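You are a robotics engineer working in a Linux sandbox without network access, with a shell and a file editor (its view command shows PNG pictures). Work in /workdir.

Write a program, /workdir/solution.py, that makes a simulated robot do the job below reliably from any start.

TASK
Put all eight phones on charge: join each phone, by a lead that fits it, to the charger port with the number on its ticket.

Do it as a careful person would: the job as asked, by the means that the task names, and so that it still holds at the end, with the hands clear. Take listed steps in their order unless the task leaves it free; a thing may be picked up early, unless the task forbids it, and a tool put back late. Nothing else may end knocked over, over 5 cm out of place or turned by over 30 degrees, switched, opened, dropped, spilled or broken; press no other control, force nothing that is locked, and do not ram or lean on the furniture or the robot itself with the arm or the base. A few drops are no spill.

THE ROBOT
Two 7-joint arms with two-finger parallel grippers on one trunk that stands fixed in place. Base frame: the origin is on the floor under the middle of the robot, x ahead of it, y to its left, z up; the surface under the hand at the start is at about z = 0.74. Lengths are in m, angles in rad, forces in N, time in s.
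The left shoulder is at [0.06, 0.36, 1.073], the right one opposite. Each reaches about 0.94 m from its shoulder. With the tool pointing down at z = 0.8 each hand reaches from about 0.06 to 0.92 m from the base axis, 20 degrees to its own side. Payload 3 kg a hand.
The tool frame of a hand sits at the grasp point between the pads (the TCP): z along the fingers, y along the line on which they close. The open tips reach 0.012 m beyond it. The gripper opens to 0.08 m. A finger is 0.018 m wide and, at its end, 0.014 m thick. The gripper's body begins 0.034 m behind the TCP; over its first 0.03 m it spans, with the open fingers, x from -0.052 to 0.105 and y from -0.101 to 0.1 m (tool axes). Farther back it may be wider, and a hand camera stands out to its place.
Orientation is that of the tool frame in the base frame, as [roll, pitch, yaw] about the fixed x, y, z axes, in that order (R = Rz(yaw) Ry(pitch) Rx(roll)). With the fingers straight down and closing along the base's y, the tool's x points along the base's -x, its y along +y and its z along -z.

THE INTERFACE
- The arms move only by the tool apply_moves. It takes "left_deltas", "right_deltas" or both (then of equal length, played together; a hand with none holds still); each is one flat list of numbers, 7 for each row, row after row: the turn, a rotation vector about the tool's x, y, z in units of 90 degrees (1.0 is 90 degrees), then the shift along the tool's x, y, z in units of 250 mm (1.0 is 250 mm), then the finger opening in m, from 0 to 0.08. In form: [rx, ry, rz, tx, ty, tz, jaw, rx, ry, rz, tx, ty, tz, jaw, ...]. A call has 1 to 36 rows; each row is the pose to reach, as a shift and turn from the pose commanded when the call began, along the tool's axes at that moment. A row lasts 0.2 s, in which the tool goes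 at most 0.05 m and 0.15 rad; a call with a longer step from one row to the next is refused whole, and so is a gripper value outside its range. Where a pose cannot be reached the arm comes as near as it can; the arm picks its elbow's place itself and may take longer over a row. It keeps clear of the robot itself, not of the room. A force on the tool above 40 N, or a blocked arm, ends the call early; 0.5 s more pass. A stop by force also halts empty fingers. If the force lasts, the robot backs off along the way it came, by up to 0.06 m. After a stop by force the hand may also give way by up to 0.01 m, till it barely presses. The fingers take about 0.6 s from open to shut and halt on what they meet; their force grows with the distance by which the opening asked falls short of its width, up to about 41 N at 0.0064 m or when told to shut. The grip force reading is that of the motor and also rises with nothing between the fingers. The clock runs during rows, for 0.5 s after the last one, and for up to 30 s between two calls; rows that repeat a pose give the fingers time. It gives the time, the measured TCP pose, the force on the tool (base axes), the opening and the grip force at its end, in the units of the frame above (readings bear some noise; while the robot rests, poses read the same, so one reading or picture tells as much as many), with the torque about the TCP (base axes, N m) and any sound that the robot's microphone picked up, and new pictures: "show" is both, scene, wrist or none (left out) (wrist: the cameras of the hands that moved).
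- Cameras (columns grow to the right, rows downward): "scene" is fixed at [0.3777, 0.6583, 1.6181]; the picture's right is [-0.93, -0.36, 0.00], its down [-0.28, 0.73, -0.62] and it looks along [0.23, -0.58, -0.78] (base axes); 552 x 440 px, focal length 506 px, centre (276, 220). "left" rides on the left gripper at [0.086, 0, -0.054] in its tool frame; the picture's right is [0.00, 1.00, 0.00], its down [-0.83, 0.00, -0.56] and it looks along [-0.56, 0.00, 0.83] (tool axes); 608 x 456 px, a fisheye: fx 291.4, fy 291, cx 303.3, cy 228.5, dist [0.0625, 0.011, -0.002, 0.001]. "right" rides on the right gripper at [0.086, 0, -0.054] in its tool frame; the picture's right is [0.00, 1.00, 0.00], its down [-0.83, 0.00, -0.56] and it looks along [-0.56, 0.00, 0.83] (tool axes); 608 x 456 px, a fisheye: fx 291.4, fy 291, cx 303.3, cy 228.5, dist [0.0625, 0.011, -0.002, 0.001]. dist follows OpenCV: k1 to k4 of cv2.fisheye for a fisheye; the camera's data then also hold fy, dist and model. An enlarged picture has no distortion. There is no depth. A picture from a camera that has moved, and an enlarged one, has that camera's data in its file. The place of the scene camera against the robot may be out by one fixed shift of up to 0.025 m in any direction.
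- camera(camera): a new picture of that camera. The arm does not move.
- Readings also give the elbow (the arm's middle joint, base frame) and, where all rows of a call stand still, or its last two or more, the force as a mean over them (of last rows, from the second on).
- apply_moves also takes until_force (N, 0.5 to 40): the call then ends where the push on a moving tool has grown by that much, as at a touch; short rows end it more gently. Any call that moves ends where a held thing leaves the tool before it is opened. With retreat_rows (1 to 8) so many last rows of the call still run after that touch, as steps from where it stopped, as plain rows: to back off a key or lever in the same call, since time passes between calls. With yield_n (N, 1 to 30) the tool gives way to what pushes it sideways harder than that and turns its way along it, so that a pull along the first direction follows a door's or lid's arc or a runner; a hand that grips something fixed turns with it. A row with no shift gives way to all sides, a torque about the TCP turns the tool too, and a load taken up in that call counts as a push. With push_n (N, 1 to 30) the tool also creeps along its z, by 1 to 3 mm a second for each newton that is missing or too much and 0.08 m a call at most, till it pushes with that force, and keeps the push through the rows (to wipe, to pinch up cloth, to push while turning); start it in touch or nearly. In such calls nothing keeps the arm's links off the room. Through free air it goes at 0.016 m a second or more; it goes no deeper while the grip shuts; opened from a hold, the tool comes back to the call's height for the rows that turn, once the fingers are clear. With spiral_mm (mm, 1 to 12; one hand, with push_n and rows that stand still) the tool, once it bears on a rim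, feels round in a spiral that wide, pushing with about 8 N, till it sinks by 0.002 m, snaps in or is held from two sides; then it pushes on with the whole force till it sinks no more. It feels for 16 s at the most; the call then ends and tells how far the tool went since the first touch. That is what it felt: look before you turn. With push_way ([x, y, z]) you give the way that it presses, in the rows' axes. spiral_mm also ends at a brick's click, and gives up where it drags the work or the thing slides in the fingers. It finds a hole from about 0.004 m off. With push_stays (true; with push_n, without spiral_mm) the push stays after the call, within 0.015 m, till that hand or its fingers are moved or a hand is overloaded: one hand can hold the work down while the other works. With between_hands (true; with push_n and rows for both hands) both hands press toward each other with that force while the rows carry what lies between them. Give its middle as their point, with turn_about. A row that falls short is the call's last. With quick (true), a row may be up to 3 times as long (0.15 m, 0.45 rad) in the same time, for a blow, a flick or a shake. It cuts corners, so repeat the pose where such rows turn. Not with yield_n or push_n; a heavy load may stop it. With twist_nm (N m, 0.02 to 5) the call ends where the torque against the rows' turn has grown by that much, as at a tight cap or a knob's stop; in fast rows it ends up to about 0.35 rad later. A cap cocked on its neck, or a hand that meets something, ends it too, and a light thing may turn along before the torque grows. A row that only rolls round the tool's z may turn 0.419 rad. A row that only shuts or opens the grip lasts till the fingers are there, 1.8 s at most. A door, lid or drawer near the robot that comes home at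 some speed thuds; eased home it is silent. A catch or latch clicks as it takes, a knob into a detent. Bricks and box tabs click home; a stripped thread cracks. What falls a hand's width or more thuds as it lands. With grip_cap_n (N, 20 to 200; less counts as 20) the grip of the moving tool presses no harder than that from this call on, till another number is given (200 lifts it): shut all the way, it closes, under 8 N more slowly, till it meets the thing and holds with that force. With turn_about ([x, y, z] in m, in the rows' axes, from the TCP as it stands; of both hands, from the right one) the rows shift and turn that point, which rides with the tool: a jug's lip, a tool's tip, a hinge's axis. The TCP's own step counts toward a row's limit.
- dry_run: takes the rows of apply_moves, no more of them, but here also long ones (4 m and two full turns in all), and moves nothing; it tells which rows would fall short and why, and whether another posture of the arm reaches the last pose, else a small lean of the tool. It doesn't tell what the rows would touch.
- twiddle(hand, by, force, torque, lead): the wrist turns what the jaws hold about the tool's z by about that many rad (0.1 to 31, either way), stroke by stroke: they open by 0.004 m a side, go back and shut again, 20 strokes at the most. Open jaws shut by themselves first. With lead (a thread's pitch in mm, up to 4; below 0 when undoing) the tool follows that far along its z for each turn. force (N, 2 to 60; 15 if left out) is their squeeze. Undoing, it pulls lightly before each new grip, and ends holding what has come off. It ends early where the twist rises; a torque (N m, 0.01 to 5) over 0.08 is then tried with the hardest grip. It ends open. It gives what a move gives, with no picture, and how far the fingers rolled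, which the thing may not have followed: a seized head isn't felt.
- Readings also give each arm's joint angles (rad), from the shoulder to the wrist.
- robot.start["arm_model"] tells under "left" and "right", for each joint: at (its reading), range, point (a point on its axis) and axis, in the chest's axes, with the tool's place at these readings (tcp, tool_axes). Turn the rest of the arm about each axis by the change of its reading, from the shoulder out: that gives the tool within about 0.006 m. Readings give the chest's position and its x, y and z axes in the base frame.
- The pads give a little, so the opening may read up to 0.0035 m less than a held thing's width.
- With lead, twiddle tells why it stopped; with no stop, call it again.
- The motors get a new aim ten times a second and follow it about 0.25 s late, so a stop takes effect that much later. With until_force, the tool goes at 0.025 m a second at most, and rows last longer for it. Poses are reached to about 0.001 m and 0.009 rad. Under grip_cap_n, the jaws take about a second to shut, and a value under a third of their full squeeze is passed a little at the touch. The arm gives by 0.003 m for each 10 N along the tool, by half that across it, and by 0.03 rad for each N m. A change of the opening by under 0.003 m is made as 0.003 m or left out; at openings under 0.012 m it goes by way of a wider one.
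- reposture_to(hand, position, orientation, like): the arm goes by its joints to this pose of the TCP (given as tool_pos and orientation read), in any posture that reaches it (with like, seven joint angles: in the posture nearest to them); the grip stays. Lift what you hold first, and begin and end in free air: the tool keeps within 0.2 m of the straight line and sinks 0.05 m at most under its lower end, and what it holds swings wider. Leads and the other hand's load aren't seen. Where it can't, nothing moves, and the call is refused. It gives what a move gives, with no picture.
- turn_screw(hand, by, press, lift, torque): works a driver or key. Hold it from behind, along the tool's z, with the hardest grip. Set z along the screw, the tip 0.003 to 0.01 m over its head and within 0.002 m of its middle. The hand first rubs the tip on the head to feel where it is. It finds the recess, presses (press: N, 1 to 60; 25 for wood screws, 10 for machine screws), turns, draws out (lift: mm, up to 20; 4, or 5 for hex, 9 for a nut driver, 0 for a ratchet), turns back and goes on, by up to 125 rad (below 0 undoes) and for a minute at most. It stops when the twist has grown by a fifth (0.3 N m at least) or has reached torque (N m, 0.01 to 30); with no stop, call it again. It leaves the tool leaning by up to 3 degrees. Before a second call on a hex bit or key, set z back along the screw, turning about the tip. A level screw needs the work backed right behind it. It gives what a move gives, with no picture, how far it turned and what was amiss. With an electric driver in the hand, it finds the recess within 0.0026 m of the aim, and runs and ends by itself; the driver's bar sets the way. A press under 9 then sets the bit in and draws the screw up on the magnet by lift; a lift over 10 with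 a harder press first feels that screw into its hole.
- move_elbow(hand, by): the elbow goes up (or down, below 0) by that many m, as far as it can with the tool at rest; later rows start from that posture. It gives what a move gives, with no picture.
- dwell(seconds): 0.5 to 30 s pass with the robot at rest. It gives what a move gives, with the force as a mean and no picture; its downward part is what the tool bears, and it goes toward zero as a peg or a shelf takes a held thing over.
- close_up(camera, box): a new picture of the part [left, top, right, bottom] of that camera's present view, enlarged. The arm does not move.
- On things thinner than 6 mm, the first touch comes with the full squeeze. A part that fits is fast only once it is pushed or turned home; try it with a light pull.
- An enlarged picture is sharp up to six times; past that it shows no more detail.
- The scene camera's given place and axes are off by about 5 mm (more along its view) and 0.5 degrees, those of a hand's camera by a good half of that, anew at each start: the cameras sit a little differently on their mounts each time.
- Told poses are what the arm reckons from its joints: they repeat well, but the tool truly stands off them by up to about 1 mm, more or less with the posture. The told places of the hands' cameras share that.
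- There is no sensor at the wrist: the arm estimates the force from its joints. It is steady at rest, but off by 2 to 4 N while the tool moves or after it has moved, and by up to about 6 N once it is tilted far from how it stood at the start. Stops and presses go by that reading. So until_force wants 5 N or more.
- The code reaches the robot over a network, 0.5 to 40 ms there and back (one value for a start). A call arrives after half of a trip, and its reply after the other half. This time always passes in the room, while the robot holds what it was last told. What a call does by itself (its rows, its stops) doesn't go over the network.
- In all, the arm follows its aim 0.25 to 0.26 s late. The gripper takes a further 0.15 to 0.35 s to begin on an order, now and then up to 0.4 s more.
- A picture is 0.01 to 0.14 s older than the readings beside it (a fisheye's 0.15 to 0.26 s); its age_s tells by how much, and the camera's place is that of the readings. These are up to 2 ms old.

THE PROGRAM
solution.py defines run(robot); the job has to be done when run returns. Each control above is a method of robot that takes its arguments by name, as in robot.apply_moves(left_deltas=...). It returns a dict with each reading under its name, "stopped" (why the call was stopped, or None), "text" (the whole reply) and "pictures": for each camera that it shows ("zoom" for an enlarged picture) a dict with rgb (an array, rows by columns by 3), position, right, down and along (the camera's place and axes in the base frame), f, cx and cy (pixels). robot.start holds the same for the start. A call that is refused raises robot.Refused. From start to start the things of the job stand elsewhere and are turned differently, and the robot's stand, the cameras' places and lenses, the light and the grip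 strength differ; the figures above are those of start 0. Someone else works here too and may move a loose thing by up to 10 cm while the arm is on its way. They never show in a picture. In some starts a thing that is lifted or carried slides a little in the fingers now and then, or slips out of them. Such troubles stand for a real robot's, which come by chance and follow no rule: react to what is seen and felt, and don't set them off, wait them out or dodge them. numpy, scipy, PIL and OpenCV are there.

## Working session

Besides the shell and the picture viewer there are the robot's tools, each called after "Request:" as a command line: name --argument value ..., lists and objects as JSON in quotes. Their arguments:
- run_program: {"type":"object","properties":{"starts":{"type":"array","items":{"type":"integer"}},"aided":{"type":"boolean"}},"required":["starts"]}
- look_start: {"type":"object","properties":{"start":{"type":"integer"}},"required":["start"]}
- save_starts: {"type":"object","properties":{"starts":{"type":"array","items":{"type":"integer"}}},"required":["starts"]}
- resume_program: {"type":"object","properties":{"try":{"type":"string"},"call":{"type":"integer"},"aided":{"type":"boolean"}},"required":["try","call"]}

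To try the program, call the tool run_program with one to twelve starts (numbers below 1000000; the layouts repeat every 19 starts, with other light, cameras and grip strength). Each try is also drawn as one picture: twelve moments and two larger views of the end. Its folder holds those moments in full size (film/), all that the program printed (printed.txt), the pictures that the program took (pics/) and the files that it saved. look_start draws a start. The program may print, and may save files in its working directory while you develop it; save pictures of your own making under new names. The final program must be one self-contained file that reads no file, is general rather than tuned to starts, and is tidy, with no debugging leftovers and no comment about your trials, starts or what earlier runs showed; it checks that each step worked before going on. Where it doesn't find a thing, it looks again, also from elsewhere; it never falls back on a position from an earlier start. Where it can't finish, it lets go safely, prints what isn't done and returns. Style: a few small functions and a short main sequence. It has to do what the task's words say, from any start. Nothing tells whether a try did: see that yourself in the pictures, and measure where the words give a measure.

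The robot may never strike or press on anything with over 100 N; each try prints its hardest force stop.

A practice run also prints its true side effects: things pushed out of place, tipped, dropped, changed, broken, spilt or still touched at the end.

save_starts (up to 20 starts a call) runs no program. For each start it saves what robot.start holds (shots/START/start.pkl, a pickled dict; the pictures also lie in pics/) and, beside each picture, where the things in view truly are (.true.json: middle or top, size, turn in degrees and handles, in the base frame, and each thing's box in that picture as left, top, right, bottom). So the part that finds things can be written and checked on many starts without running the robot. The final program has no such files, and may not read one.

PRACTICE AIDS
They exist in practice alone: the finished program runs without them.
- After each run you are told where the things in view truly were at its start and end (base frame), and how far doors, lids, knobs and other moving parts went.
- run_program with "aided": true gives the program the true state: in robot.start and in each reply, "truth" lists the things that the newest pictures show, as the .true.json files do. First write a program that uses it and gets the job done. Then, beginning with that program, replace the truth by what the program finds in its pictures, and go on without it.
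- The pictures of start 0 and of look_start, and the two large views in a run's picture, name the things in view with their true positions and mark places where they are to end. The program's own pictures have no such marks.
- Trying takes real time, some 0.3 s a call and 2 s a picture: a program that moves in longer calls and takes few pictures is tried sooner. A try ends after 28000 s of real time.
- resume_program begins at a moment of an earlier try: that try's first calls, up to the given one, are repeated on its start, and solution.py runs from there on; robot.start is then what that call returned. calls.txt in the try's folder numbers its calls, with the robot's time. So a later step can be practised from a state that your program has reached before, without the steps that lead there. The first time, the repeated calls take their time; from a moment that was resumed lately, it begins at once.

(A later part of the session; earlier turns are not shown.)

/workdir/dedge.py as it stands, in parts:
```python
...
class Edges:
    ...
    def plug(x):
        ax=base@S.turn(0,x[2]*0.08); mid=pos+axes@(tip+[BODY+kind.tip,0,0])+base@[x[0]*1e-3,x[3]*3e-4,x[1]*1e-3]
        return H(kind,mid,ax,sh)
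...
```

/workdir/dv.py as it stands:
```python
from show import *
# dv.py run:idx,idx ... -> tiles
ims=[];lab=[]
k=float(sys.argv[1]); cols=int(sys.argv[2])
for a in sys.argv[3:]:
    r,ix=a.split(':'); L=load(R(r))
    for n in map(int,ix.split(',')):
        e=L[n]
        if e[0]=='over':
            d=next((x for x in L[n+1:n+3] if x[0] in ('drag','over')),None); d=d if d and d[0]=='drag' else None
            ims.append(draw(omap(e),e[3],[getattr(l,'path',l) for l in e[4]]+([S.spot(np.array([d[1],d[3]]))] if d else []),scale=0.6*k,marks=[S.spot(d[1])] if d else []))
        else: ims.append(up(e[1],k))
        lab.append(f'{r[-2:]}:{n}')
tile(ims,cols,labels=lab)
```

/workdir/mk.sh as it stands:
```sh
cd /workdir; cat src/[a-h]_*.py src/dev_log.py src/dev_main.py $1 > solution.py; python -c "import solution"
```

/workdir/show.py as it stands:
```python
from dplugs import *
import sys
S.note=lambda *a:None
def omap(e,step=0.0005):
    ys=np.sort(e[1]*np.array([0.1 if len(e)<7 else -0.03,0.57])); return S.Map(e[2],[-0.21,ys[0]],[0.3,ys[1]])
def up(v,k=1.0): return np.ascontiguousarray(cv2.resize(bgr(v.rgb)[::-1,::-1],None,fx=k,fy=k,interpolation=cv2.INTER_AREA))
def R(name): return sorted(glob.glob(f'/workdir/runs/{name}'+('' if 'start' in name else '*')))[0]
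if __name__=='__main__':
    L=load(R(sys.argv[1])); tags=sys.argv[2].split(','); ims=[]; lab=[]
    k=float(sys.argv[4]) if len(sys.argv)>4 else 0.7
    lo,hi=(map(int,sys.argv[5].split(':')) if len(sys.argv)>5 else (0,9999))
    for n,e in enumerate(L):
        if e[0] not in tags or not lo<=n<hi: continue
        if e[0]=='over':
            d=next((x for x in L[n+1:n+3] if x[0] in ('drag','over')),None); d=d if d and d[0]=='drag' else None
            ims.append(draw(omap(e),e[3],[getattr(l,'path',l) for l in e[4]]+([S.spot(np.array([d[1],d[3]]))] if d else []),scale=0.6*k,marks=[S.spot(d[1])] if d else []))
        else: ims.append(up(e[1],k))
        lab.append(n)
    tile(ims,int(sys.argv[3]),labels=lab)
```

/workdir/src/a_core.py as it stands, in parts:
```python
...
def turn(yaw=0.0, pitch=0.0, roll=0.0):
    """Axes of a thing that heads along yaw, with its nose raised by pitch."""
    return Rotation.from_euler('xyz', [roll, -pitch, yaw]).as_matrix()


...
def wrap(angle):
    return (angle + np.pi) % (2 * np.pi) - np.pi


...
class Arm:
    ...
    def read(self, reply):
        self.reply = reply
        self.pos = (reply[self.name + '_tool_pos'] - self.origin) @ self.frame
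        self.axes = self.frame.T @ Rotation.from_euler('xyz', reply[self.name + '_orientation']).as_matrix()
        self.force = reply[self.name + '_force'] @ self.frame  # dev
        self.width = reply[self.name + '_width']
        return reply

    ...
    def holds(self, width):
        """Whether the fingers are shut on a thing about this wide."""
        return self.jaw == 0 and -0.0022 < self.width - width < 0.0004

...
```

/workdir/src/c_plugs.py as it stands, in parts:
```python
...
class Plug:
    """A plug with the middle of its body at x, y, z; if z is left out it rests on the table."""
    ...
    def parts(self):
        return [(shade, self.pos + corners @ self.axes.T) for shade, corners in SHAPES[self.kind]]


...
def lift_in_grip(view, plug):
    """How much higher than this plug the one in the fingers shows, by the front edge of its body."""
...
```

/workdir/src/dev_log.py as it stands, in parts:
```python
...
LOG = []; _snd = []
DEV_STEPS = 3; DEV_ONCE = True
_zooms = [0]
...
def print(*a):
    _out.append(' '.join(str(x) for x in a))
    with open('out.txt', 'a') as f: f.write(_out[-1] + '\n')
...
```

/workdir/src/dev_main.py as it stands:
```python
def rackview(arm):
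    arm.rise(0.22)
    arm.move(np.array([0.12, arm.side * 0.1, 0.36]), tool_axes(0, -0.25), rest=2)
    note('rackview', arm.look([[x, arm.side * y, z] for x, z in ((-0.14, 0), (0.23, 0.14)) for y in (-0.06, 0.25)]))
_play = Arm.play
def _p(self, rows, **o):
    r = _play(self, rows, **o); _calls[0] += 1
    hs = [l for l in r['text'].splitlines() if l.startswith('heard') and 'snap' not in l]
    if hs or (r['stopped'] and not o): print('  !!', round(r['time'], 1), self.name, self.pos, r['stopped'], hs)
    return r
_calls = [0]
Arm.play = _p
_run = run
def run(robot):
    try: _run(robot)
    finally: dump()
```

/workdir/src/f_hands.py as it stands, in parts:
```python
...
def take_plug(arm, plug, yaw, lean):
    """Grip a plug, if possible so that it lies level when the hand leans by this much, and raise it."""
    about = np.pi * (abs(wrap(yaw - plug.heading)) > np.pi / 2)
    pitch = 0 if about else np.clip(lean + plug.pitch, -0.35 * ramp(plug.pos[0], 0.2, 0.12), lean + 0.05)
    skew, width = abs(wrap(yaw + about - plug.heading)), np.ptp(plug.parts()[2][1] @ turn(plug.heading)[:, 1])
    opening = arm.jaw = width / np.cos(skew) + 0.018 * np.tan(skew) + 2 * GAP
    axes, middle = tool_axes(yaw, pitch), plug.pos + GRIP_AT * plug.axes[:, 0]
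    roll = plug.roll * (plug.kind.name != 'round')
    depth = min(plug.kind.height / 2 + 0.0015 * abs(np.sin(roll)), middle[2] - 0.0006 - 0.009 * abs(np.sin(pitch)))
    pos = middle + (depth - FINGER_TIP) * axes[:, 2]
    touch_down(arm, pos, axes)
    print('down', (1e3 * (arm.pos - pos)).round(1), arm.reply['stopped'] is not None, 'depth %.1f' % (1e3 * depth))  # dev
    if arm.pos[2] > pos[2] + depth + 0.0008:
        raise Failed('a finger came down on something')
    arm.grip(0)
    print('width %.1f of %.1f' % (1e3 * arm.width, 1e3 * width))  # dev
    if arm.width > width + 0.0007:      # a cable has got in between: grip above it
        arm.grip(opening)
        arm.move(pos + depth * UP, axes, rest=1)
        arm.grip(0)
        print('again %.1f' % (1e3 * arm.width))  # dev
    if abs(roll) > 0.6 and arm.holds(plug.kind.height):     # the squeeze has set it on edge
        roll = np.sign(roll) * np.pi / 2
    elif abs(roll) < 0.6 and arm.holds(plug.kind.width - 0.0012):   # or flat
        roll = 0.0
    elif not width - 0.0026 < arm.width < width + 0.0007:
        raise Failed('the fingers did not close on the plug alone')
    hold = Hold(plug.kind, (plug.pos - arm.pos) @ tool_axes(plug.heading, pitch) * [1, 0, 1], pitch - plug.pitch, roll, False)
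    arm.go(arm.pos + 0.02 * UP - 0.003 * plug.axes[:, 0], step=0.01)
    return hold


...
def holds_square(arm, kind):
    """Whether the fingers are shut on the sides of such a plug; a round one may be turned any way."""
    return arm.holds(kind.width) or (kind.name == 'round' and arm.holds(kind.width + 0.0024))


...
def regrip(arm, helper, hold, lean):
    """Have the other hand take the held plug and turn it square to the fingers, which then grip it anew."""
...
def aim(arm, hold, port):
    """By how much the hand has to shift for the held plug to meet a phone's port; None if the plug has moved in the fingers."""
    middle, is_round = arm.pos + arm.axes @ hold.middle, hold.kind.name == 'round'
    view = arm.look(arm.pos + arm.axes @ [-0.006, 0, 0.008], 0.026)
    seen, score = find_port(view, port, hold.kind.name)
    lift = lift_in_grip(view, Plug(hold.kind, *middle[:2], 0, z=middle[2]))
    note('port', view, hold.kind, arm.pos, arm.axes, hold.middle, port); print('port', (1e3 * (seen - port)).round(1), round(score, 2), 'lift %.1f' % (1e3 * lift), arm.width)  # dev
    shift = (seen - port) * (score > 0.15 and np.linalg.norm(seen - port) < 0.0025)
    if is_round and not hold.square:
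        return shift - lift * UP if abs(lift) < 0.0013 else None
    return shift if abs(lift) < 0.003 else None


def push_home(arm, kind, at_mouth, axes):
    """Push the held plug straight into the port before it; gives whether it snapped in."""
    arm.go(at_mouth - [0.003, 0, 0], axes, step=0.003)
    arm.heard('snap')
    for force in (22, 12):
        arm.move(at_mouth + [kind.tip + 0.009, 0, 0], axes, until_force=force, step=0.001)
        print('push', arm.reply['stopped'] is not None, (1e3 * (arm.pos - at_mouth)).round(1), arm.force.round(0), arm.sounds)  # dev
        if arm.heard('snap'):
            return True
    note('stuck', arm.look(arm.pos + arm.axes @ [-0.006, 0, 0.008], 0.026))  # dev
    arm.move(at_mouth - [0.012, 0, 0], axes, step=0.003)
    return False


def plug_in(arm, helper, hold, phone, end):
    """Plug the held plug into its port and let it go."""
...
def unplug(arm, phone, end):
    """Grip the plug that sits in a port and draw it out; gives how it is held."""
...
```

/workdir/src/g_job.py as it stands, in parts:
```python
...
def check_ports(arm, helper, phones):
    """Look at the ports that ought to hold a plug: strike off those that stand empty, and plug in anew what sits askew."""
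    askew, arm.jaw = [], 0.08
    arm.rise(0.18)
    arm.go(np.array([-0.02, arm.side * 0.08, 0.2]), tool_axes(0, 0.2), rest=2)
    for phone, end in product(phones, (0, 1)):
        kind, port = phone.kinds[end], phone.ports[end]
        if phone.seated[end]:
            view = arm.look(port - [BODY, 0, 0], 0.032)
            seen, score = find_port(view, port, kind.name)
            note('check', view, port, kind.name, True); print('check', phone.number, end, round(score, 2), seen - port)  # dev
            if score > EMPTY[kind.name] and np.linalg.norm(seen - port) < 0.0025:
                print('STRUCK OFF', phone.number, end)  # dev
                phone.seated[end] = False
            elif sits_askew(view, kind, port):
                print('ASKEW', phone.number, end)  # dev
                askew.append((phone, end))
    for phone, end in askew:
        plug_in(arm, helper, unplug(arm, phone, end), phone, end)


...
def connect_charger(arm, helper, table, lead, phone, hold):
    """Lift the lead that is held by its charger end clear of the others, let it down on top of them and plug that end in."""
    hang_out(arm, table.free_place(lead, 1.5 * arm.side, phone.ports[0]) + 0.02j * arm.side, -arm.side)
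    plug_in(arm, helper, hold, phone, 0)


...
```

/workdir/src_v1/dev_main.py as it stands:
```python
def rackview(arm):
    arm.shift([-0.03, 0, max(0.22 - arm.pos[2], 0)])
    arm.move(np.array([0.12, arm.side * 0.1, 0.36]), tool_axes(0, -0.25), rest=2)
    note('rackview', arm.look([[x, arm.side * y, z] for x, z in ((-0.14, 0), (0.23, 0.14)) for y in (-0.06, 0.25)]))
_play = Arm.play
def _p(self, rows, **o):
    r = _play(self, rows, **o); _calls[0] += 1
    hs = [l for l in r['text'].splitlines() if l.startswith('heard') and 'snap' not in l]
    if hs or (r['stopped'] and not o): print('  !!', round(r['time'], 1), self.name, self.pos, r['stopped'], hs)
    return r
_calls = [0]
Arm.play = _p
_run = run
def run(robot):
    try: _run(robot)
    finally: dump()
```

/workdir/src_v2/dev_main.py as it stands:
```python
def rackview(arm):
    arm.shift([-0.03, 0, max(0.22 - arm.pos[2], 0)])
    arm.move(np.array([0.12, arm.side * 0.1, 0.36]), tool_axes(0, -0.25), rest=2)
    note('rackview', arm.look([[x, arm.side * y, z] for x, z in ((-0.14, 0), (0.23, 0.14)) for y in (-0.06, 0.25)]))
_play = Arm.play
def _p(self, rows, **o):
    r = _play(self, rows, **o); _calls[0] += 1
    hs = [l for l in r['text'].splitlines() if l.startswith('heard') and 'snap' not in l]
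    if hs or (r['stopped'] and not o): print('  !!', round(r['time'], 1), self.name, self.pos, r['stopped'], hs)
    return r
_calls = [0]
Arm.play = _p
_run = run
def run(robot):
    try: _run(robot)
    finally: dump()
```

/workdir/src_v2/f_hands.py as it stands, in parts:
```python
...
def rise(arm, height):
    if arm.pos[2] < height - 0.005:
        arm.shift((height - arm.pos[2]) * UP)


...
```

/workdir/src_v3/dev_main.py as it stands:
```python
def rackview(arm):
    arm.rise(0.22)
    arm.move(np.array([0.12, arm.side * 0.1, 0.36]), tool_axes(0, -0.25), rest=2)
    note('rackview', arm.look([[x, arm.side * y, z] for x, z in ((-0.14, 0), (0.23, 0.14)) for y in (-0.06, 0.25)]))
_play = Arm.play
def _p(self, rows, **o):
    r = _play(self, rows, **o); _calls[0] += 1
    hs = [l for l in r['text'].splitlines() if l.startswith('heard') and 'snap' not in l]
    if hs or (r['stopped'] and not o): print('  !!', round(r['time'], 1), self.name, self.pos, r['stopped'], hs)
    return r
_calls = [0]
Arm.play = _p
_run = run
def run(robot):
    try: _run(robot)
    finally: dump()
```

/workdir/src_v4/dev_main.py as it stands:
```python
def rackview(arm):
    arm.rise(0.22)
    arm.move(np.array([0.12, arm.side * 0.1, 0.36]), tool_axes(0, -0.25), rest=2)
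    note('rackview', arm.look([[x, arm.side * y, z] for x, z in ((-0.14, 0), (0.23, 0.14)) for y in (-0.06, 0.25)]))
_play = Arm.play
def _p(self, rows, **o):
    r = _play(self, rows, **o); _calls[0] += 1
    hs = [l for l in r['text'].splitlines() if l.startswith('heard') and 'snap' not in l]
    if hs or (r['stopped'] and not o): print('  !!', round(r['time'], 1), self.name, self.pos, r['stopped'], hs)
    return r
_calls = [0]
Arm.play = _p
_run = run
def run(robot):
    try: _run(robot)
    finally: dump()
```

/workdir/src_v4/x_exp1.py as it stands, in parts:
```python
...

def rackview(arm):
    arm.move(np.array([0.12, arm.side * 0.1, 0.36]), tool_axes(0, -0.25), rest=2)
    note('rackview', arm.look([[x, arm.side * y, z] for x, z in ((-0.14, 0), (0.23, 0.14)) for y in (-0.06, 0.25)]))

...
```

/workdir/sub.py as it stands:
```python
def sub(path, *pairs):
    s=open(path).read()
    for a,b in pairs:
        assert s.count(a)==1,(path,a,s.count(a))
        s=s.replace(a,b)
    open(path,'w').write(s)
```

View /workdir/view/t.png

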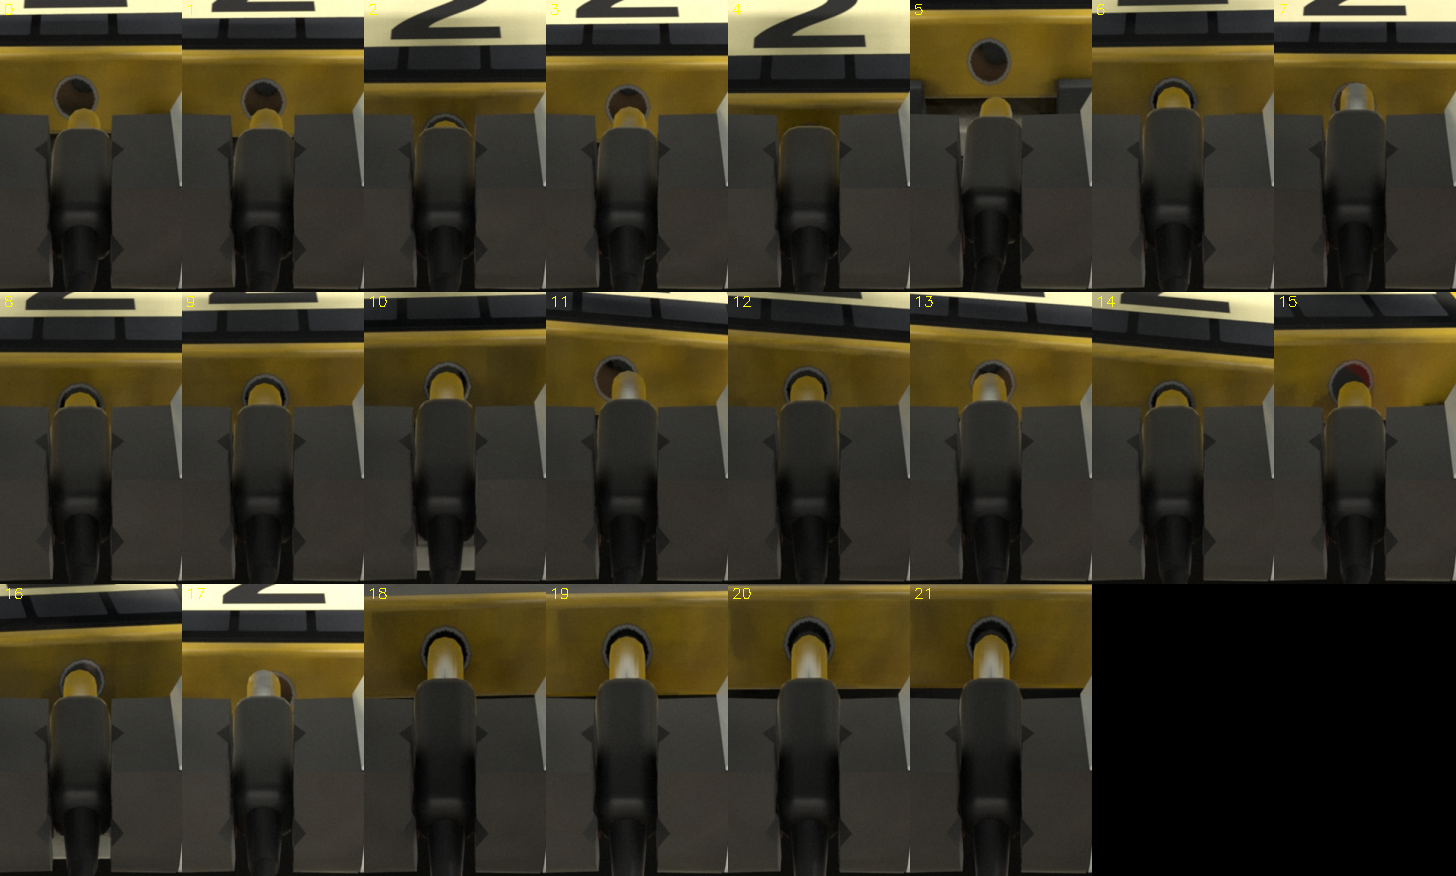

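```bash
cd /workdir && python dv.py 0.75 3 028_start2:42,30 028_start1:26,45 028_start6:26,45; tail -8 runs/028_start2/out.txt | cut -c1-220; ls runs/028_start2/film
```

```text
#40 leads 409 [('AC', 8), ('AC', -2), ('A*C', 25), ('Ar', -1)] 7
choices 2.0 0.0 6.0
choices 2.0 1.5 7.5
way pull ['pull', 'grip', 'start over'] 0 [ 0.0611 -0.3909  0.0035] -1.72
drag [ 1.864+0.j     0.071-0.321j  1.472+0.j    -0.04 -0.2j    2.094+0.j   ]
cable 0.0124 0.002
  !! 436.9 right [ 0.1212 -0.0994  0.3602] None ['heard: thud']
Not on charge: tickets [4, 2, 3, 1, 5, 7, 8, 6]
00_0s.png
01_22s.png
02_46s.png
03_63s.png
04_89s.png
05_117s.png
06_147s.png
07_187s.png
08_234s.png
09_275s.png
10_347s.png
11_439s.png
```

View /workdir/view/t.png

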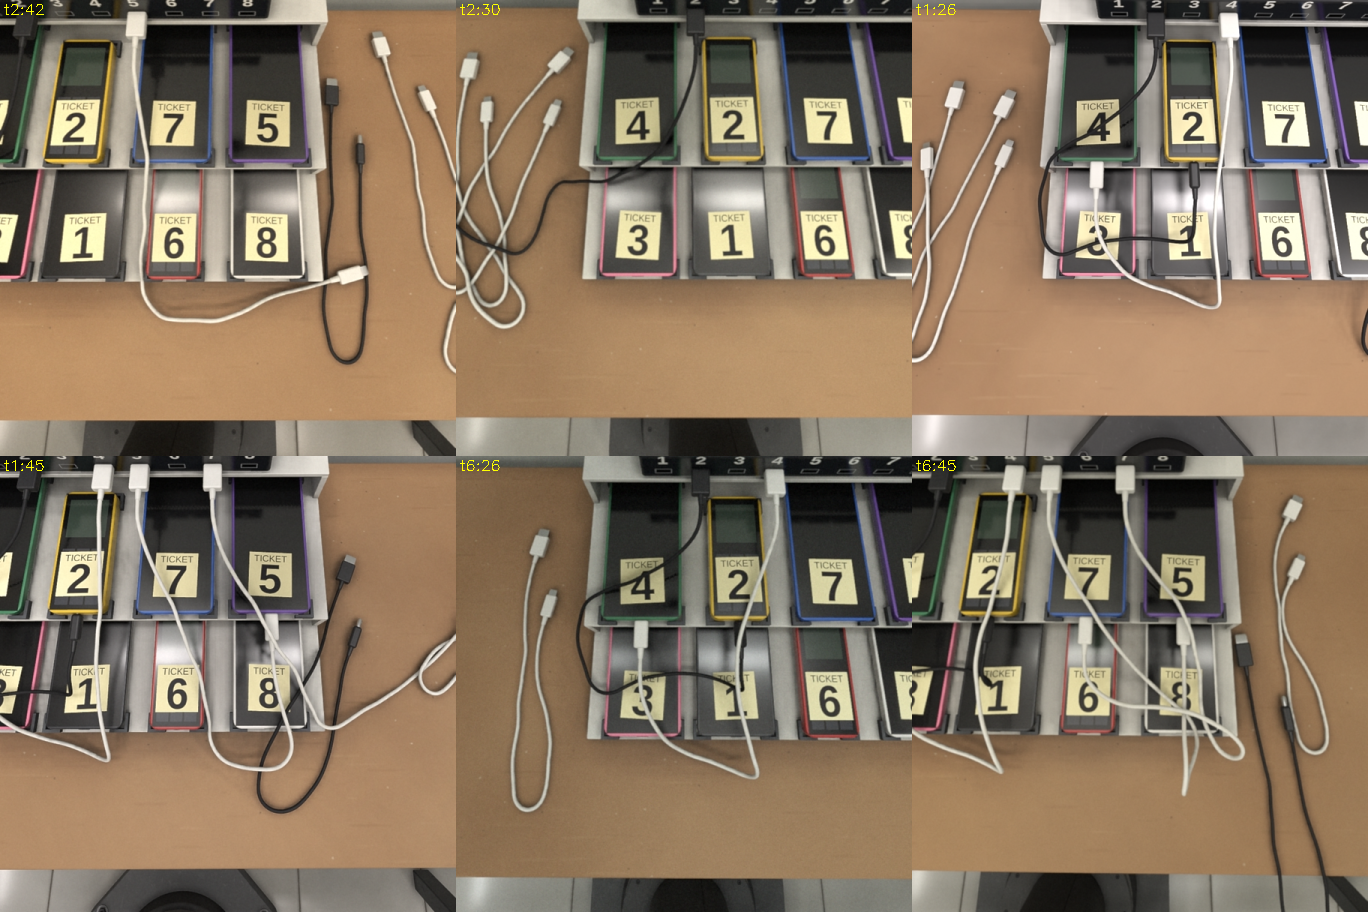

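```bash
cd /workdir && python dv.py 0.66 4 028_start1:27,29,34,40 028_start6:27,32,36,41 028_start11:27,32,36,41
```

```text
(no output)
```

View /workdir/view/t.png

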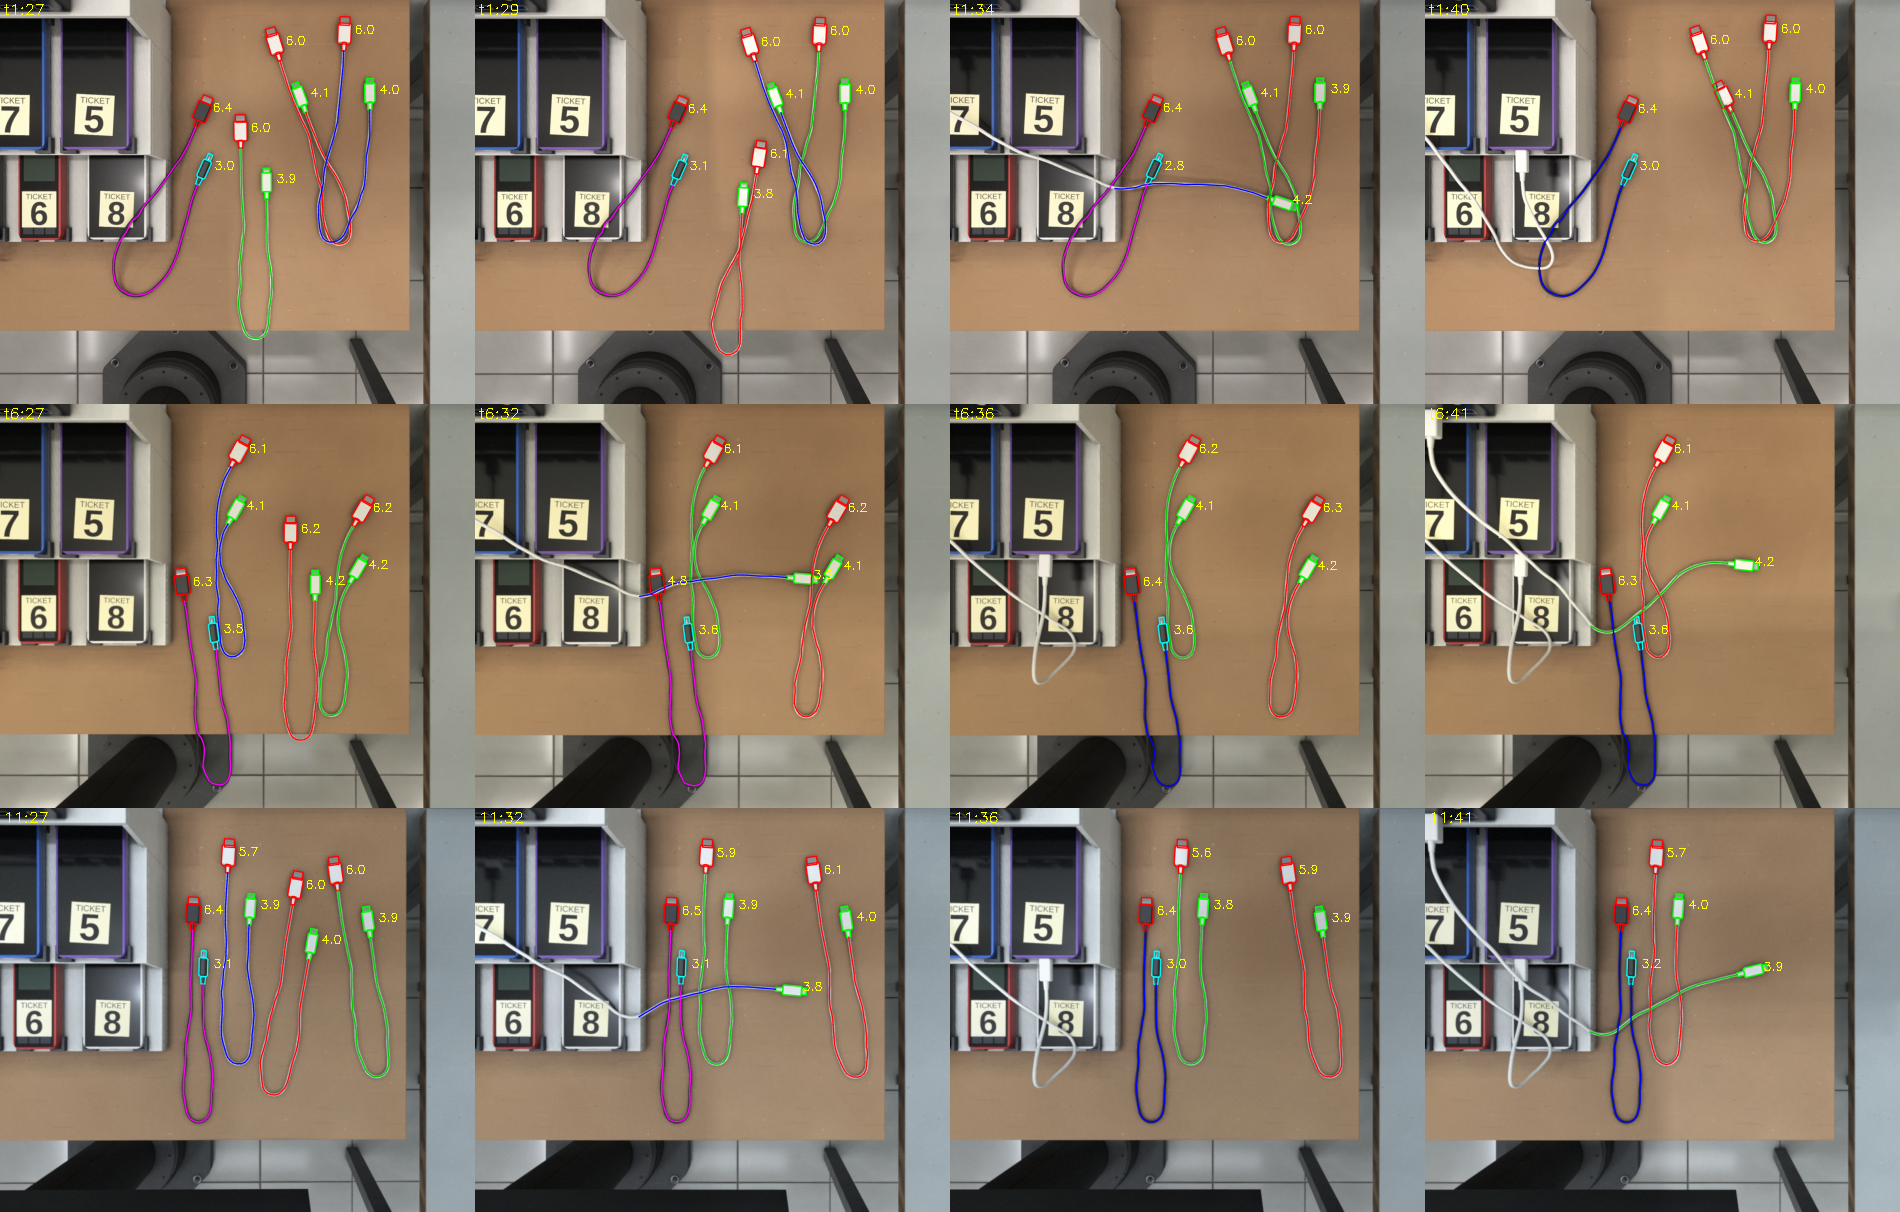

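```bash
cd /workdir && python - <<'E'
from sub import sub
sub('src/f_hands.py',
 ("for force in (22, 12):", "for force in (24, 33):"),
 ("""    skew, width = abs(wrap(yaw + about - plug.heading)), np.ptp(plug.parts()[2][1] @ turn(plug.heading)[:, 1])
""", """    skew, width = abs(wrap(yaw + about - plug.heading)), plug.kind.width * np.cos(plug.roll) + plug.kind.height * abs(np.sin(plug.roll))
"""),
 ("if arm.width > width + 0.0007:      # a cable", "if arm.width > width + 0.0003:      # a cable"),
 ("""    elif not width - 0.0026 < arm.width < width + 0.0007:
""", """    elif not (width - 0.003 < arm.width < width + 0.0003 or holds_square(arm, plug.kind)):
"""),
 ("""    lift = lift_in_grip(view, Plug(hold.kind, *middle[:2], 0, z=middle[2]))
""", """    lift = lift_in_grip(view, Plug(hold.kind, *middle[:2], 0, z=middle[2])) - 0.3 * max(arm.width - hold.kind.width, 0)
"""),
 ("    return arm.holds(kind.width) or (kind.name == 'round' and arm.holds(kind.width + 0.0024))",
  "    return arm.holds(kind.width) or (kind.name == 'round' and arm.holds(kind.width + 0.0026))"))
sub('src/g_job.py',
 ("+ 0.02j * arm.side, -arm.side)", "+ 0.02 + 0.02j * arm.side, -arm.side)"),
 ("        plug_in(arm, helper, unplug(arm, phone, end), phone, end)", "        hold = unplug(arm, phone, end)\n        plug_in(arm, helper, regrip(arm, helper, hold, hold.lean), phone, end)"))
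sub('src/dev_log.py', ("DEV_STEPS = 3", "DEV_STEPS = 17"), ("    arm.rise(0.22)\n", "    arm.jaw = 0.08; arm.rise(0.22)\n"))
E
grep -n "holds_square(arm, plug.kind)" -B8 -A3 src/f_hands.py | cut -c1-170
sh mk.sh
```

```text
76-        arm.grip(opening)
77-        arm.move(pos + depth * UP, axes, rest=1)
78-        arm.grip(0)
79-        print('again %.1f' % (1e3 * arm.width))  # dev
80-    if abs(roll) > 0.6 and arm.holds(plug.kind.height):     # the squeeze has set it on edge
81-        roll = np.sign(roll) * np.pi / 2
82-    elif abs(roll) < 0.6 and arm.holds(plug.kind.width - 0.0012):   # or flat
83-        roll = 0.0
84:    elif not (width - 0.003 < arm.width < width + 0.0003 or holds_square(arm, plug.kind)):
85-        raise Failed('the fingers did not close on the plug alone')
86-    hold = Hold(plug.kind, (plug.pos - arm.pos) @ tool_axes(plug.heading, pitch) * [1, 0, 1], pitch - plug.pitch, roll, False)
87-    arm.go(arm.pos + 0.02 * UP - 0.003 * plug.axes[:, 0], step=0.01)
Traceback (most recent call last):
  File "<stdin>", line 19, in <module>
  File "/workdir/sub.py", line 4, in sub
    assert s.count(a)==1,(path,a,s.count(a))
           ^^^^^^^^^^^^^
AssertionError: ('src/dev_log.py', '    arm.rise(0.22)\n', 0)
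```

```bash
cd /workdir && grep -n "rise(0.22)" src/dev_log.py; sed -i 's/^DEV_STEPS = 3;/DEV_STEPS = 17;/' src/dev_log.py; grep -n DEV_STEPS src/dev_log.py; python - <<'E'
s=open('/workdir/src/dev_log.py').read()
print(repr(s[s.index('def rackview'):][:80]))
E
grep -n "0.02 + 0.02j\|regrip(arm, helper, hold, hold.lean)" src/g_job.py; cat sub.py
```

```text
6:DEV_STEPS = 17; DEV_ONCE = True
51:        plug_in(arm, helper, regrip(arm, helper, hold, hold.lean), phone, end)
90:    hang_out(arm, table.free_place(lead, 1.5 * arm.side, phone.ports[0]) + 0.02 + 0.02j * arm.side, -arm.side)
def sub(path, *pairs):
    s=open(path).read()
    for a,b in pairs:
        assert s.count(a)==1,(path,a,s.count(a))
        s=s.replace(a,b)
    open(path,'w').write(s)Traceback (most recent call last):
  File "<stdin>", line 2, in <module>
ValueError: substring not found
```

```bash
cd /workdir && sed -i 's/^    arm.rise(0.22)$/    arm.jaw = 0.08; arm.rise(0.22)/' src/dev_main.py && grep -n "rise(0.22)" src/dev_main.py && sh mk.sh
```

```text
2:    arm.jaw = 0.08; arm.rise(0.22)
```

Request:
run_program --starts '[23,24,25,26,27,28,29,30,31,32,33,34]'

```text
start 23: the program ran to its end; ended at 1331 s after 696 calls; force stops 0; side effects: none; picture: runs/030_start23/film.png
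truly, at the start (base frame, m): short white lead middle [0.578, 0.245, 0.745]; white usb a plug middle [0.729, 0.213, 0.744], turned -101.0 degrees; white usb c plug middle [0.657, 0.195, 0.743], turned -101.0 degrees; short white lead middle [0.546, -0.281, 0.742]; white usb a plug middle [0.701, -0.314, 0.744], turned -106.0 degrees; white usb c plug middle [0.629, -0.326, 0.743], turned -106.0 degrees; short black lead middle [0.424, 0.429, 0.742]; black usb a plug middle [0.578, 0.389, 0.744], turned -109.0 degrees; black round plug middle [0.507, 0.381, 0.745], turned -109.0 degrees; short white lead middle [0.488, -0.346, 0.742]; white usb a plug middle [0.643, -0.382, 0.744], turned -108.0 degrees; white usb c plug middle [0.57, -0.392, 0.743], turned -108.0 degrees; short white lead middle [0.573, 0.297, 0.742]; white usb a plug middle [0.711, 0.378, 0.744], turned -64.0 degrees; white usb c plug middle [0.665, 0.32, 0.743], turned -65.0 degrees; short black lead middle [0.431, -0.269, 0.743]
truly, at the end (base frame, m): short white lead middle [0.562, 0.089, 0.819]; white usb a plug middle [0.685, -0.009, 0.876], turned -91.0 degrees; white usb c plug middle [0.562, 0.107, 0.819], turned -90.0 degrees; short white lead middle [0.517, -0.188, 0.785]; white usb a plug middle [0.685, -0.137, 0.876], turned -90.0 degrees; white usb c plug middle [0.462, -0.156, 0.769], turned -90.0 degrees; short black lead middle [0.546, 0.083, 0.808]; black usb a plug middle [0.685, 0.055, 0.876], turned -90.0 degrees; black round plug middle [0.564, 0.019, 0.822], turned -90.0 degrees; short white lead middle [0.532, -0.116, 0.818]; white usb a plug middle [0.685, -0.041, 0.876], turned -91.0 degrees; white usb c plug middle [0.562, -0.157, 0.819], turned -90.0 degrees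; short white lead middle [0.505, 0.027, 0.795]; white usb a plug middle [0.685, 0.023, 0.876], turned -90.0 degrees; white usb c plug middle [0.462, 0.108, 0.769], turned 90.0 degrees; short black lead middle [0.514, -0.129, 0.8]

start 24: the program ran to its end; ended at 1992 s after 1060 calls; force stops 0; side effects: cs phone4 tipped; picture: runs/030_start24/film.png
truly, at the start (base frame, m): short white lead middle [0.539, 0.265, 0.743]; white usb a plug middle [0.672, 0.254, 0.744], turned -69.0 degrees; white usb c plug middle [0.622, 0.2, 0.743], turned -69.0 degrees; short white lead middle [0.513, -0.237, 0.752]; white usb a plug middle [0.666, -0.276, 0.744], turned -110.0 degrees; white usb c plug middle [0.593, -0.283, 0.743], turned -110.0 degrees; short black lead middle [0.531, 0.423, 0.742]; black usb a plug middle [0.69, 0.42, 0.744], turned -96.0 degrees; black round plug middle [0.623, 0.395, 0.745], turned -96.0 degrees; short white lead middle [0.475, -0.328, 0.742]; white usb a plug middle [0.635, -0.329, 0.744], turned -95.0 degrees; white usb c plug middle [0.566, -0.355, 0.743], turned -95.0 degrees; short white lead middle [0.373, 0.389, 0.742]; white usb a plug middle [0.526, 0.344, 0.744], turned -112.0 degrees; white usb c plug middle [0.453, 0.338, 0.743], turned -112.0 degrees; short black lead middle [0.349, -0.202, 0.741]
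truly, at the end (base frame, m): short white lead middle [0.535, 0.231, 0.743]; white usb a plug middle [0.676, 0.253, 0.744], turned -63.0 degrees; white usb c plug middle [0.618, 0.192, 0.743], turned -40.0 degrees; short white lead middle [0.441, -0.158, 0.775]; white usb a plug middle [0.56, -0.252, 0.748], turned -121.0 degrees; white usb c plug middle [0.469, -0.242, 0.752], turned -155.0 degrees; short black lead middle [0.48, 0.161, 0.791]; black usb a plug middle [0.635, 0.055, 0.876], turned -90.0 degrees; black round plug middle [0.415, 0.226, 0.748], turned 74.0 degrees; short white lead middle [0.475, -0.12, 0.814]; white usb a plug middle [0.635, -0.106, 0.876], turned -88.0 degrees; white usb c plug middle [0.512, -0.069, 0.819], turned -91.0 degrees; short white lead middle [0.483, 0.055, 0.803]; white usb a plug middle [0.635, -0.008, 0.876], turned -92.0 degrees; white usb c plug middle [0.405, 0.062, 0.761], turned -89.0 degrees; short black lead middle [0.46, -0.121, 0.807]

start 25: the program did not end by itself; ended at 176 s after 125 calls; force stops 0; side effects: cs lead3 a is still touched; picture: runs/030_start25/film.png
truly, at the start (base frame, m): short white lead middle [0.44, 0.213, 0.743]; white usb a plug middle [0.597, 0.236, 0.744], turned -86.0 degrees; white usb c plug middle [0.533, 0.202, 0.743], turned -88.0 degrees; short white lead middle [0.508, -0.33, 0.742]; white usb a plug middle [0.664, -0.347, 0.744], turned -119.0 degrees; white usb c plug middle [0.59, -0.343, 0.743], turned -119.0 degrees; short black lead middle [0.392, 0.379, 0.742]; black usb a plug middle [0.548, 0.344, 0.744], turned -107.0 degrees; black round plug middle [0.477, 0.333, 0.745], turned -107.0 degrees; short white lead middle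 [0.403, -0.424, 0.742]; white usb a plug middle [0.562, -0.413, 0.744], turned -91.0 degrees; white usb c plug middle [0.495, -0.444, 0.743], turned -91.0 degrees; short white lead middle [0.493, 0.261, 0.743]; white usb a plug middle [0.64, 0.326, 0.744], turned -71.0 degrees; white usb c plug middle [0.584, 0.274, 0.743], turned -71.0 degrees; short black lead middle [0.34, -0.308, 0.741]
truly, at the end (base frame, m): short white lead middle [0.504, 0.35, 1.031]; white usb a plug middle [0.538, 0.31, 1.232], turned -147.0 degrees; white usb c plug middle [0.493, 0.33, 0.8], turned 87.0 degrees; short white lead middle [0.508, -0.33, 0.742]; white usb a plug middle [0.664, -0.347, 0.744], turned -119.0 degrees; white usb c plug middle [0.59, -0.343, 0.743], turned -119.0 degrees; short black lead middle [0.514, 0.051, 0.809]; black usb a plug middle [0.635, 0.005, 0.876], turned -90.0 degrees; black round plug middle [0.513, -0.031, 0.822], turned -89.0 degrees; short white lead middle [0.403, -0.424, 0.742]; white usb a plug middle [0.562, -0.413, 0.744], turned -91.0 degrees; white usb c plug middle [0.495, -0.444, 0.743], turned -91.0 degrees; short white lead middle [0.468, 0.378, 0.758]; white usb a plug middle [0.63, 0.347, 0.749], turned -108.0 degrees; white usb c plug middle [0.544, 0.361, 0.751], turned -27.0 degrees; short black lead middle [0.34, -0.308, 0.741]

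start 26: the simulator could not run this start; take another

start 27: the program did not end by itself; ended at 487 s after 239 calls; force stops 0; side effects: cs lead3 a is still touched; picture: runs/030_start27/film.png
truly, at the start (base frame, m): short white lead middle [0.499, 0.297, 0.742]; white usb a plug middle [0.662, 0.287, 0.744], turned -98.0 degrees; white usb c plug middle [0.583, 0.268, 0.743], turned -96.0 degrees; short white lead middle [0.453, -0.312, 0.742]; white usb a plug middle [0.61, -0.327, 0.744], turned -99.0 degrees; white usb c plug middle [0.542, -0.346, 0.743], turned -101.0 degrees; short black lead middle [0.528, 0.465, 0.739]; black usb a plug middle [0.677, 0.407, 0.744], turned -116.0 degrees; black round plug middle [0.605, 0.407, 0.745], turned -116.0 degrees; short white lead middle [0.501, -0.388, 0.742]; white usb a plug middle [0.66, -0.375, 0.744], turned -90.0 degrees; white usb c plug middle [0.593, -0.407, 0.743], turned -90.0 degrees; short white lead middle [0.428, 0.401, 0.742]; white usb a plug middle [0.579, 0.349, 0.744], turned -114.0 degrees; white usb c plug middle [0.505, 0.347, 0.743], turned -114.0 degrees; short black lead middle [0.511, -0.261, 0.742]
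truly, at the end (base frame, m): short white lead middle [0.535, 0.141, 0.801]; white usb a plug middle [0.685, 0.023, 0.876], turned -90.0 degrees; white usb c plug middle [0.526, 0.327, 0.745], turned 160.0 degrees; short white lead middle [0.453, -0.312, 0.742]; white usb a plug middle [0.61, -0.327, 0.744], turned -99.0 degrees; white usb c plug middle [0.542, -0.346, 0.743], turned -101.0 degrees; short black lead middle [0.57, 0.102, 0.808]; black usb a plug middle [0.685, 0.055, 0.876], turned -91.0 degrees; black round plug middle [0.563, 0.02, 0.822], turned -89.0 degrees; short white lead middle [0.501, -0.388, 0.742]; white usb a plug middle [0.66, -0.375, 0.744], turned -90.0 degrees; white usb c plug middle [0.593, -0.407, 0.743], turned -90.0 degrees; short white lead middle [0.584, 0.093, 0.824]; white usb a plug middle [0.685, -0.009, 0.876], turned -90.0 degrees; white usb c plug middle [0.562, 0.107, 0.819], turned -90.0 degrees; short black lead middle [0.511, -0.261, 0.742]

start 28: the program ran to its end; ended at 2040 s after 1056 calls; force stops 0; side effects: none; picture: runs/030_start28/film.png
truly, at the start (base frame, m): short white lead middle [0.35, 0.272, 0.741]; white usb a plug middle [0.5, 0.219, 0.744], turned -114.0 degrees; white usb c plug middle [0.427, 0.217, 0.743], turned -114.0 degrees; short white lead middle [0.489, -0.351, 0.742]; white usb a plug middle [0.649, -0.353, 0.744], turned -95.0 degrees; white usb c plug middle [0.578, -0.376, 0.743], turned -98.0 degrees; short black lead middle [0.474, 0.436, 0.718]; black usb a plug middle [0.616, 0.375, 0.744], turned -118.0 degrees; black round plug middle [0.543, 0.379, 0.745], turned -121.0 degrees; short white lead middle [0.481, -0.392, 0.743]; white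 usb a plug middle [0.642, -0.414, 0.744], turned -101.0 degrees; white usb c plug middle [0.562, -0.429, 0.743], turned -102.0 degrees; short white lead middle [0.534, 0.386, 0.742]; white usb a plug middle [0.663, 0.297, 0.744], turned -125.0 degrees; white usb c plug middle [0.59, 0.309, 0.743], turned -125.0 degrees; short black lead middle [0.44, -0.289, 0.742]
truly, at the end (base frame, m): short white lead middle [0.467, 0.044, 0.81]; white usb a plug middle [0.635, -0.027, 0.876], turned -90.0 degrees; white usb c plug middle [0.412, 0.056, 0.769], turned -89.0 degrees; short white lead middle [0.458, -0.217, 0.791]; white usb a plug middle [0.635, -0.187, 0.876], turned 91.0 degrees; white usb c plug middle [0.412, -0.207, 0.77], turned -90.0 degrees; short black lead middle [0.489, 0.03, 0.82]; black usb a plug middle [0.635, 0.005, 0.876], turned -88.0 degrees; black round plug middle [0.513, -0.031, 0.822], turned -89.0 degrees; short white lead middle [0.495, -0.191, 0.809]; white usb a plug middle [0.634, -0.156, 0.876], turned -86.0 degrees; white usb c plug middle [0.509, -0.131, 0.824], turned -79.0 degrees; short white lead middle [0.511, 0.05, 0.829]; white usb a plug middle [0.635, -0.058, 0.876], turned -93.0 degrees; white usb c plug middle [0.465, 0.058, 0.825], turned -92.0 degrees; short black lead middle [0.521, -0.261, 0.805]

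start 29: the simulator could not run this start; take another

start 30: the program ran to its end; ended at 2228 s after 1219 calls; force stops 2, the hardest at 42 N; side effects: none; picture: runs/030_start30/film.png
truly, at the start (base frame, m): short white lead middle [0.468, 0.108, 0.742]; white usb a plug middle [0.624, 0.142, 0.744], turned -83.0 degrees; white usb c plug middle [0.563, 0.102, 0.743], turned -83.0 degrees; short white lead middle [0.456, -0.397, 0.742]; white usb a plug middle [0.615, -0.388, 0.744], turned -94.0 degrees; white usb c plug middle [0.548, -0.416, 0.743], turned -94.0 degrees; short black lead middle [0.419, 0.311, 0.742]; black usb a plug middle [0.577, 0.338, 0.744], turned -85.0 degrees; black round plug middle [0.515, 0.301, 0.745], turned -85.0 degrees; short white lead middle [0.416, -0.459, 0.742]; white usb a plug middle [0.575, -0.473, 0.744], turned -100.0 degrees; white usb c plug middle [0.504, -0.493, 0.743], turned -100.0 degrees; short white lead middle [0.447, 0.274, 0.742]; white usb a plug middle [0.606, 0.275, 0.744], turned -109.0 degrees; white usb c plug middle [0.533, 0.265, 0.743], turned -109.0 degrees; short black lead middle [0.383, -0.347, 0.742]
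truly, at the end (base frame, m): short white lead middle [0.47, 0.1, 0.742]; white usb a plug middle [0.624, 0.142, 0.744], turned -80.0 degrees; white usb c plug middle [0.562, 0.102, 0.743], turned -80.0 degrees; short white lead middle [0.428, -0.271, 0.805]; white usb a plug middle [0.585, -0.237, 0.876], turned -90.0 degrees; white usb c plug middle [0.362, -0.257, 0.769], turned 90.0 degrees; short black lead middle [0.508, 0.086, 0.8]; black usb a plug middle [0.585, -0.045, 0.876], turned -90.0 degrees; black round plug middle [0.382, 0.138, 0.748], turned 100.0 degrees; short white lead middle [0.409, -0.183, 0.814]; white usb a plug middle [0.585, -0.141, 0.876], turned -89.0 degrees; white usb c plug middle [0.43, -0.242, 0.824], turned -98.0 degrees; short white lead middle [0.459, -0.037, 0.822]; white usb a plug middle [0.585, -0.108, 0.876], turned -91.0 degrees; white usb c plug middle [0.454, 0.016, 0.823], turned -93.0 degrees; short black lead middle [0.402, -0.207, 0.803]

start 31: the simulator could not run this start; take another

start 32: the program ran to its end; ended at 1653 s after 851 calls; force stops 0; side effects: none; picture: runs/030_start32/film.png
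truly, at the start (base frame, m): short white lead middle [0.669, 0.354, 0.745]; white usb a plug middle [0.825, 0.338, 0.744], turned -99.0 degrees; white usb c plug middle [0.754, 0.316, 0.743], turned -99.0 degrees; short white lead middle [0.577, -0.3, 0.743]; white usb a plug middle [0.73, -0.32, 0.744], turned -99.0 degrees; white usb c plug middle [0.672, -0.327, 0.743], turned -101.0 degrees; short black lead middle [0.541, 0.35, 0.742]; black usb a plug middle [0.699, 0.367, 0.744], turned -89.0 degrees; black round plug middle [0.635, 0.334, 0.745], turned -89.0 degrees; short white lead middle [0.606, -0.359, 0.742]; white usb a plug middle [0.765, -0.355, 0.744], turned -93.0 degrees; white usb c plug middle [0.697, -0.383, 0.743], turned -93.0 degrees; short white lead middle [0.606, 0.343, 0.745]; white usb a plug middle [0.763, 0.363, 0.744], turned -91.0 degrees; white usb c plug middle [0.696, 0.333, 0.743], turned -91.0 degrees; short black lead middle [0.602, -0.259, 0.743]
truly, at the end (base frame, m): short white lead middle [0.72, 0.264, 0.787]; white usb a plug middle [0.784, 0.088, 0.875], turned -95.0 degrees; white usb c plug middle [0.675, 0.484, 0.735], turned 8.0 degrees; short white lead middle [0.614, -0.186, 0.785]; white usb a plug middle [0.785, -0.137, 0.876], turned -90.0 degrees; white usb c plug middle [0.562, -0.157, 0.77], turned -90.0 degrees; short black lead middle [0.666, 0.182, 0.798]; black usb a plug middle [0.785, 0.055, 0.876], turned -90.0 degrees; black round plug middle [0.651, 0.311, 0.746], turned 100.0 degrees; short white lead middle [0.637, -0.147, 0.817]; white usb a plug middle [0.784, -0.106, 0.876], turned -86.0 degrees; white usb c plug middle [0.662, -0.069, 0.819], turned -90.0 degrees; short white lead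 middle [0.527, 0.159, 0.751]; white usb a plug middle [0.625, 0.347, 0.744], turned -26.0 degrees; white usb c plug middle [0.562, 0.019, 0.769], turned 90.0 degrees; short black lead middle [0.607, -0.089, 0.798]

start 33: the simulator could not run this start; take another

start 34: the program ran to its end; ended at 1352 s after 681 calls; force stops 0; side effects: none; picture: runs/030_start34/film.png
truly, at the start (base frame, m): short white lead middle [0.609, 0.307, 0.742]; white usb a plug middle [0.769, 0.309, 0.744], turned -94.0 degrees; white usb c plug middle [0.7, 0.282, 0.743], turned -94.0 degrees; short white lead middle [0.62, -0.316, 0.742]; white usb a plug middle [0.77, -0.26, 0.744], turned -74.0 degrees; white usb c plug middle [0.715, -0.309, 0.743], turned -75.0 degrees; short black lead middle [0.675, 0.43, 0.742]; black usb a plug middle [0.833, 0.411, 0.744], turned -102.0 degrees; black round plug middle [0.763, 0.393, 0.745], turned -102.0 degrees; short white lead middle [0.681, -0.299, 0.743]; white usb a plug middle [0.832, -0.337, 0.744], turned -105.0 degrees; white usb c plug middle [0.76, -0.351, 0.743], turned -105.0 degrees; short white lead middle [0.573, 0.36, 0.742]; white usb a plug middle [0.732, 0.356, 0.744], turned -96.0 degrees; white usb c plug middle [0.663, 0.332, 0.743], turned -96.0 degrees; short black lead middle [0.492, -0.215, 0.741]
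truly, at the end (base frame, m): short white lead middle [0.631, 0.107, 0.808]; white usb a plug middle [0.785, 0.023, 0.876], turned -91.0 degrees; white usb c plug middle [0.561, 0.107, 0.77], turned -87.0 degrees; short white lead middle [0.593, -0.156, 0.795]; white usb a plug middle [0.785, -0.137, 0.876], turned -90.0 degrees; white usb c plug middle [0.562, -0.157, 0.77], turned -90.0 degrees; short black lead middle [0.664, 0.094, 0.822]; black usb a plug middle [0.784, 0.056, 0.876], turned -91.0 degrees; black round plug middle [0.664, 0.019, 0.822], turned -90.0 degrees; short white lead middle [0.644, -0.12, 0.818]; white usb a plug middle [0.785, -0.105, 0.876], turned -90.0 degrees; white usb c plug middle [0.662, -0.069, 0.819], turned 90.0 degrees; short white lead middle [0.673, 0.089, 0.831]; white usb a plug middle [0.785, -0.008, 0.876], turned -92.0 degrees; white usb c plug middle [0.662, 0.107, 0.819], turned -90.0 degrees; short black lead middle [0.614, -0.111, 0.803]
```

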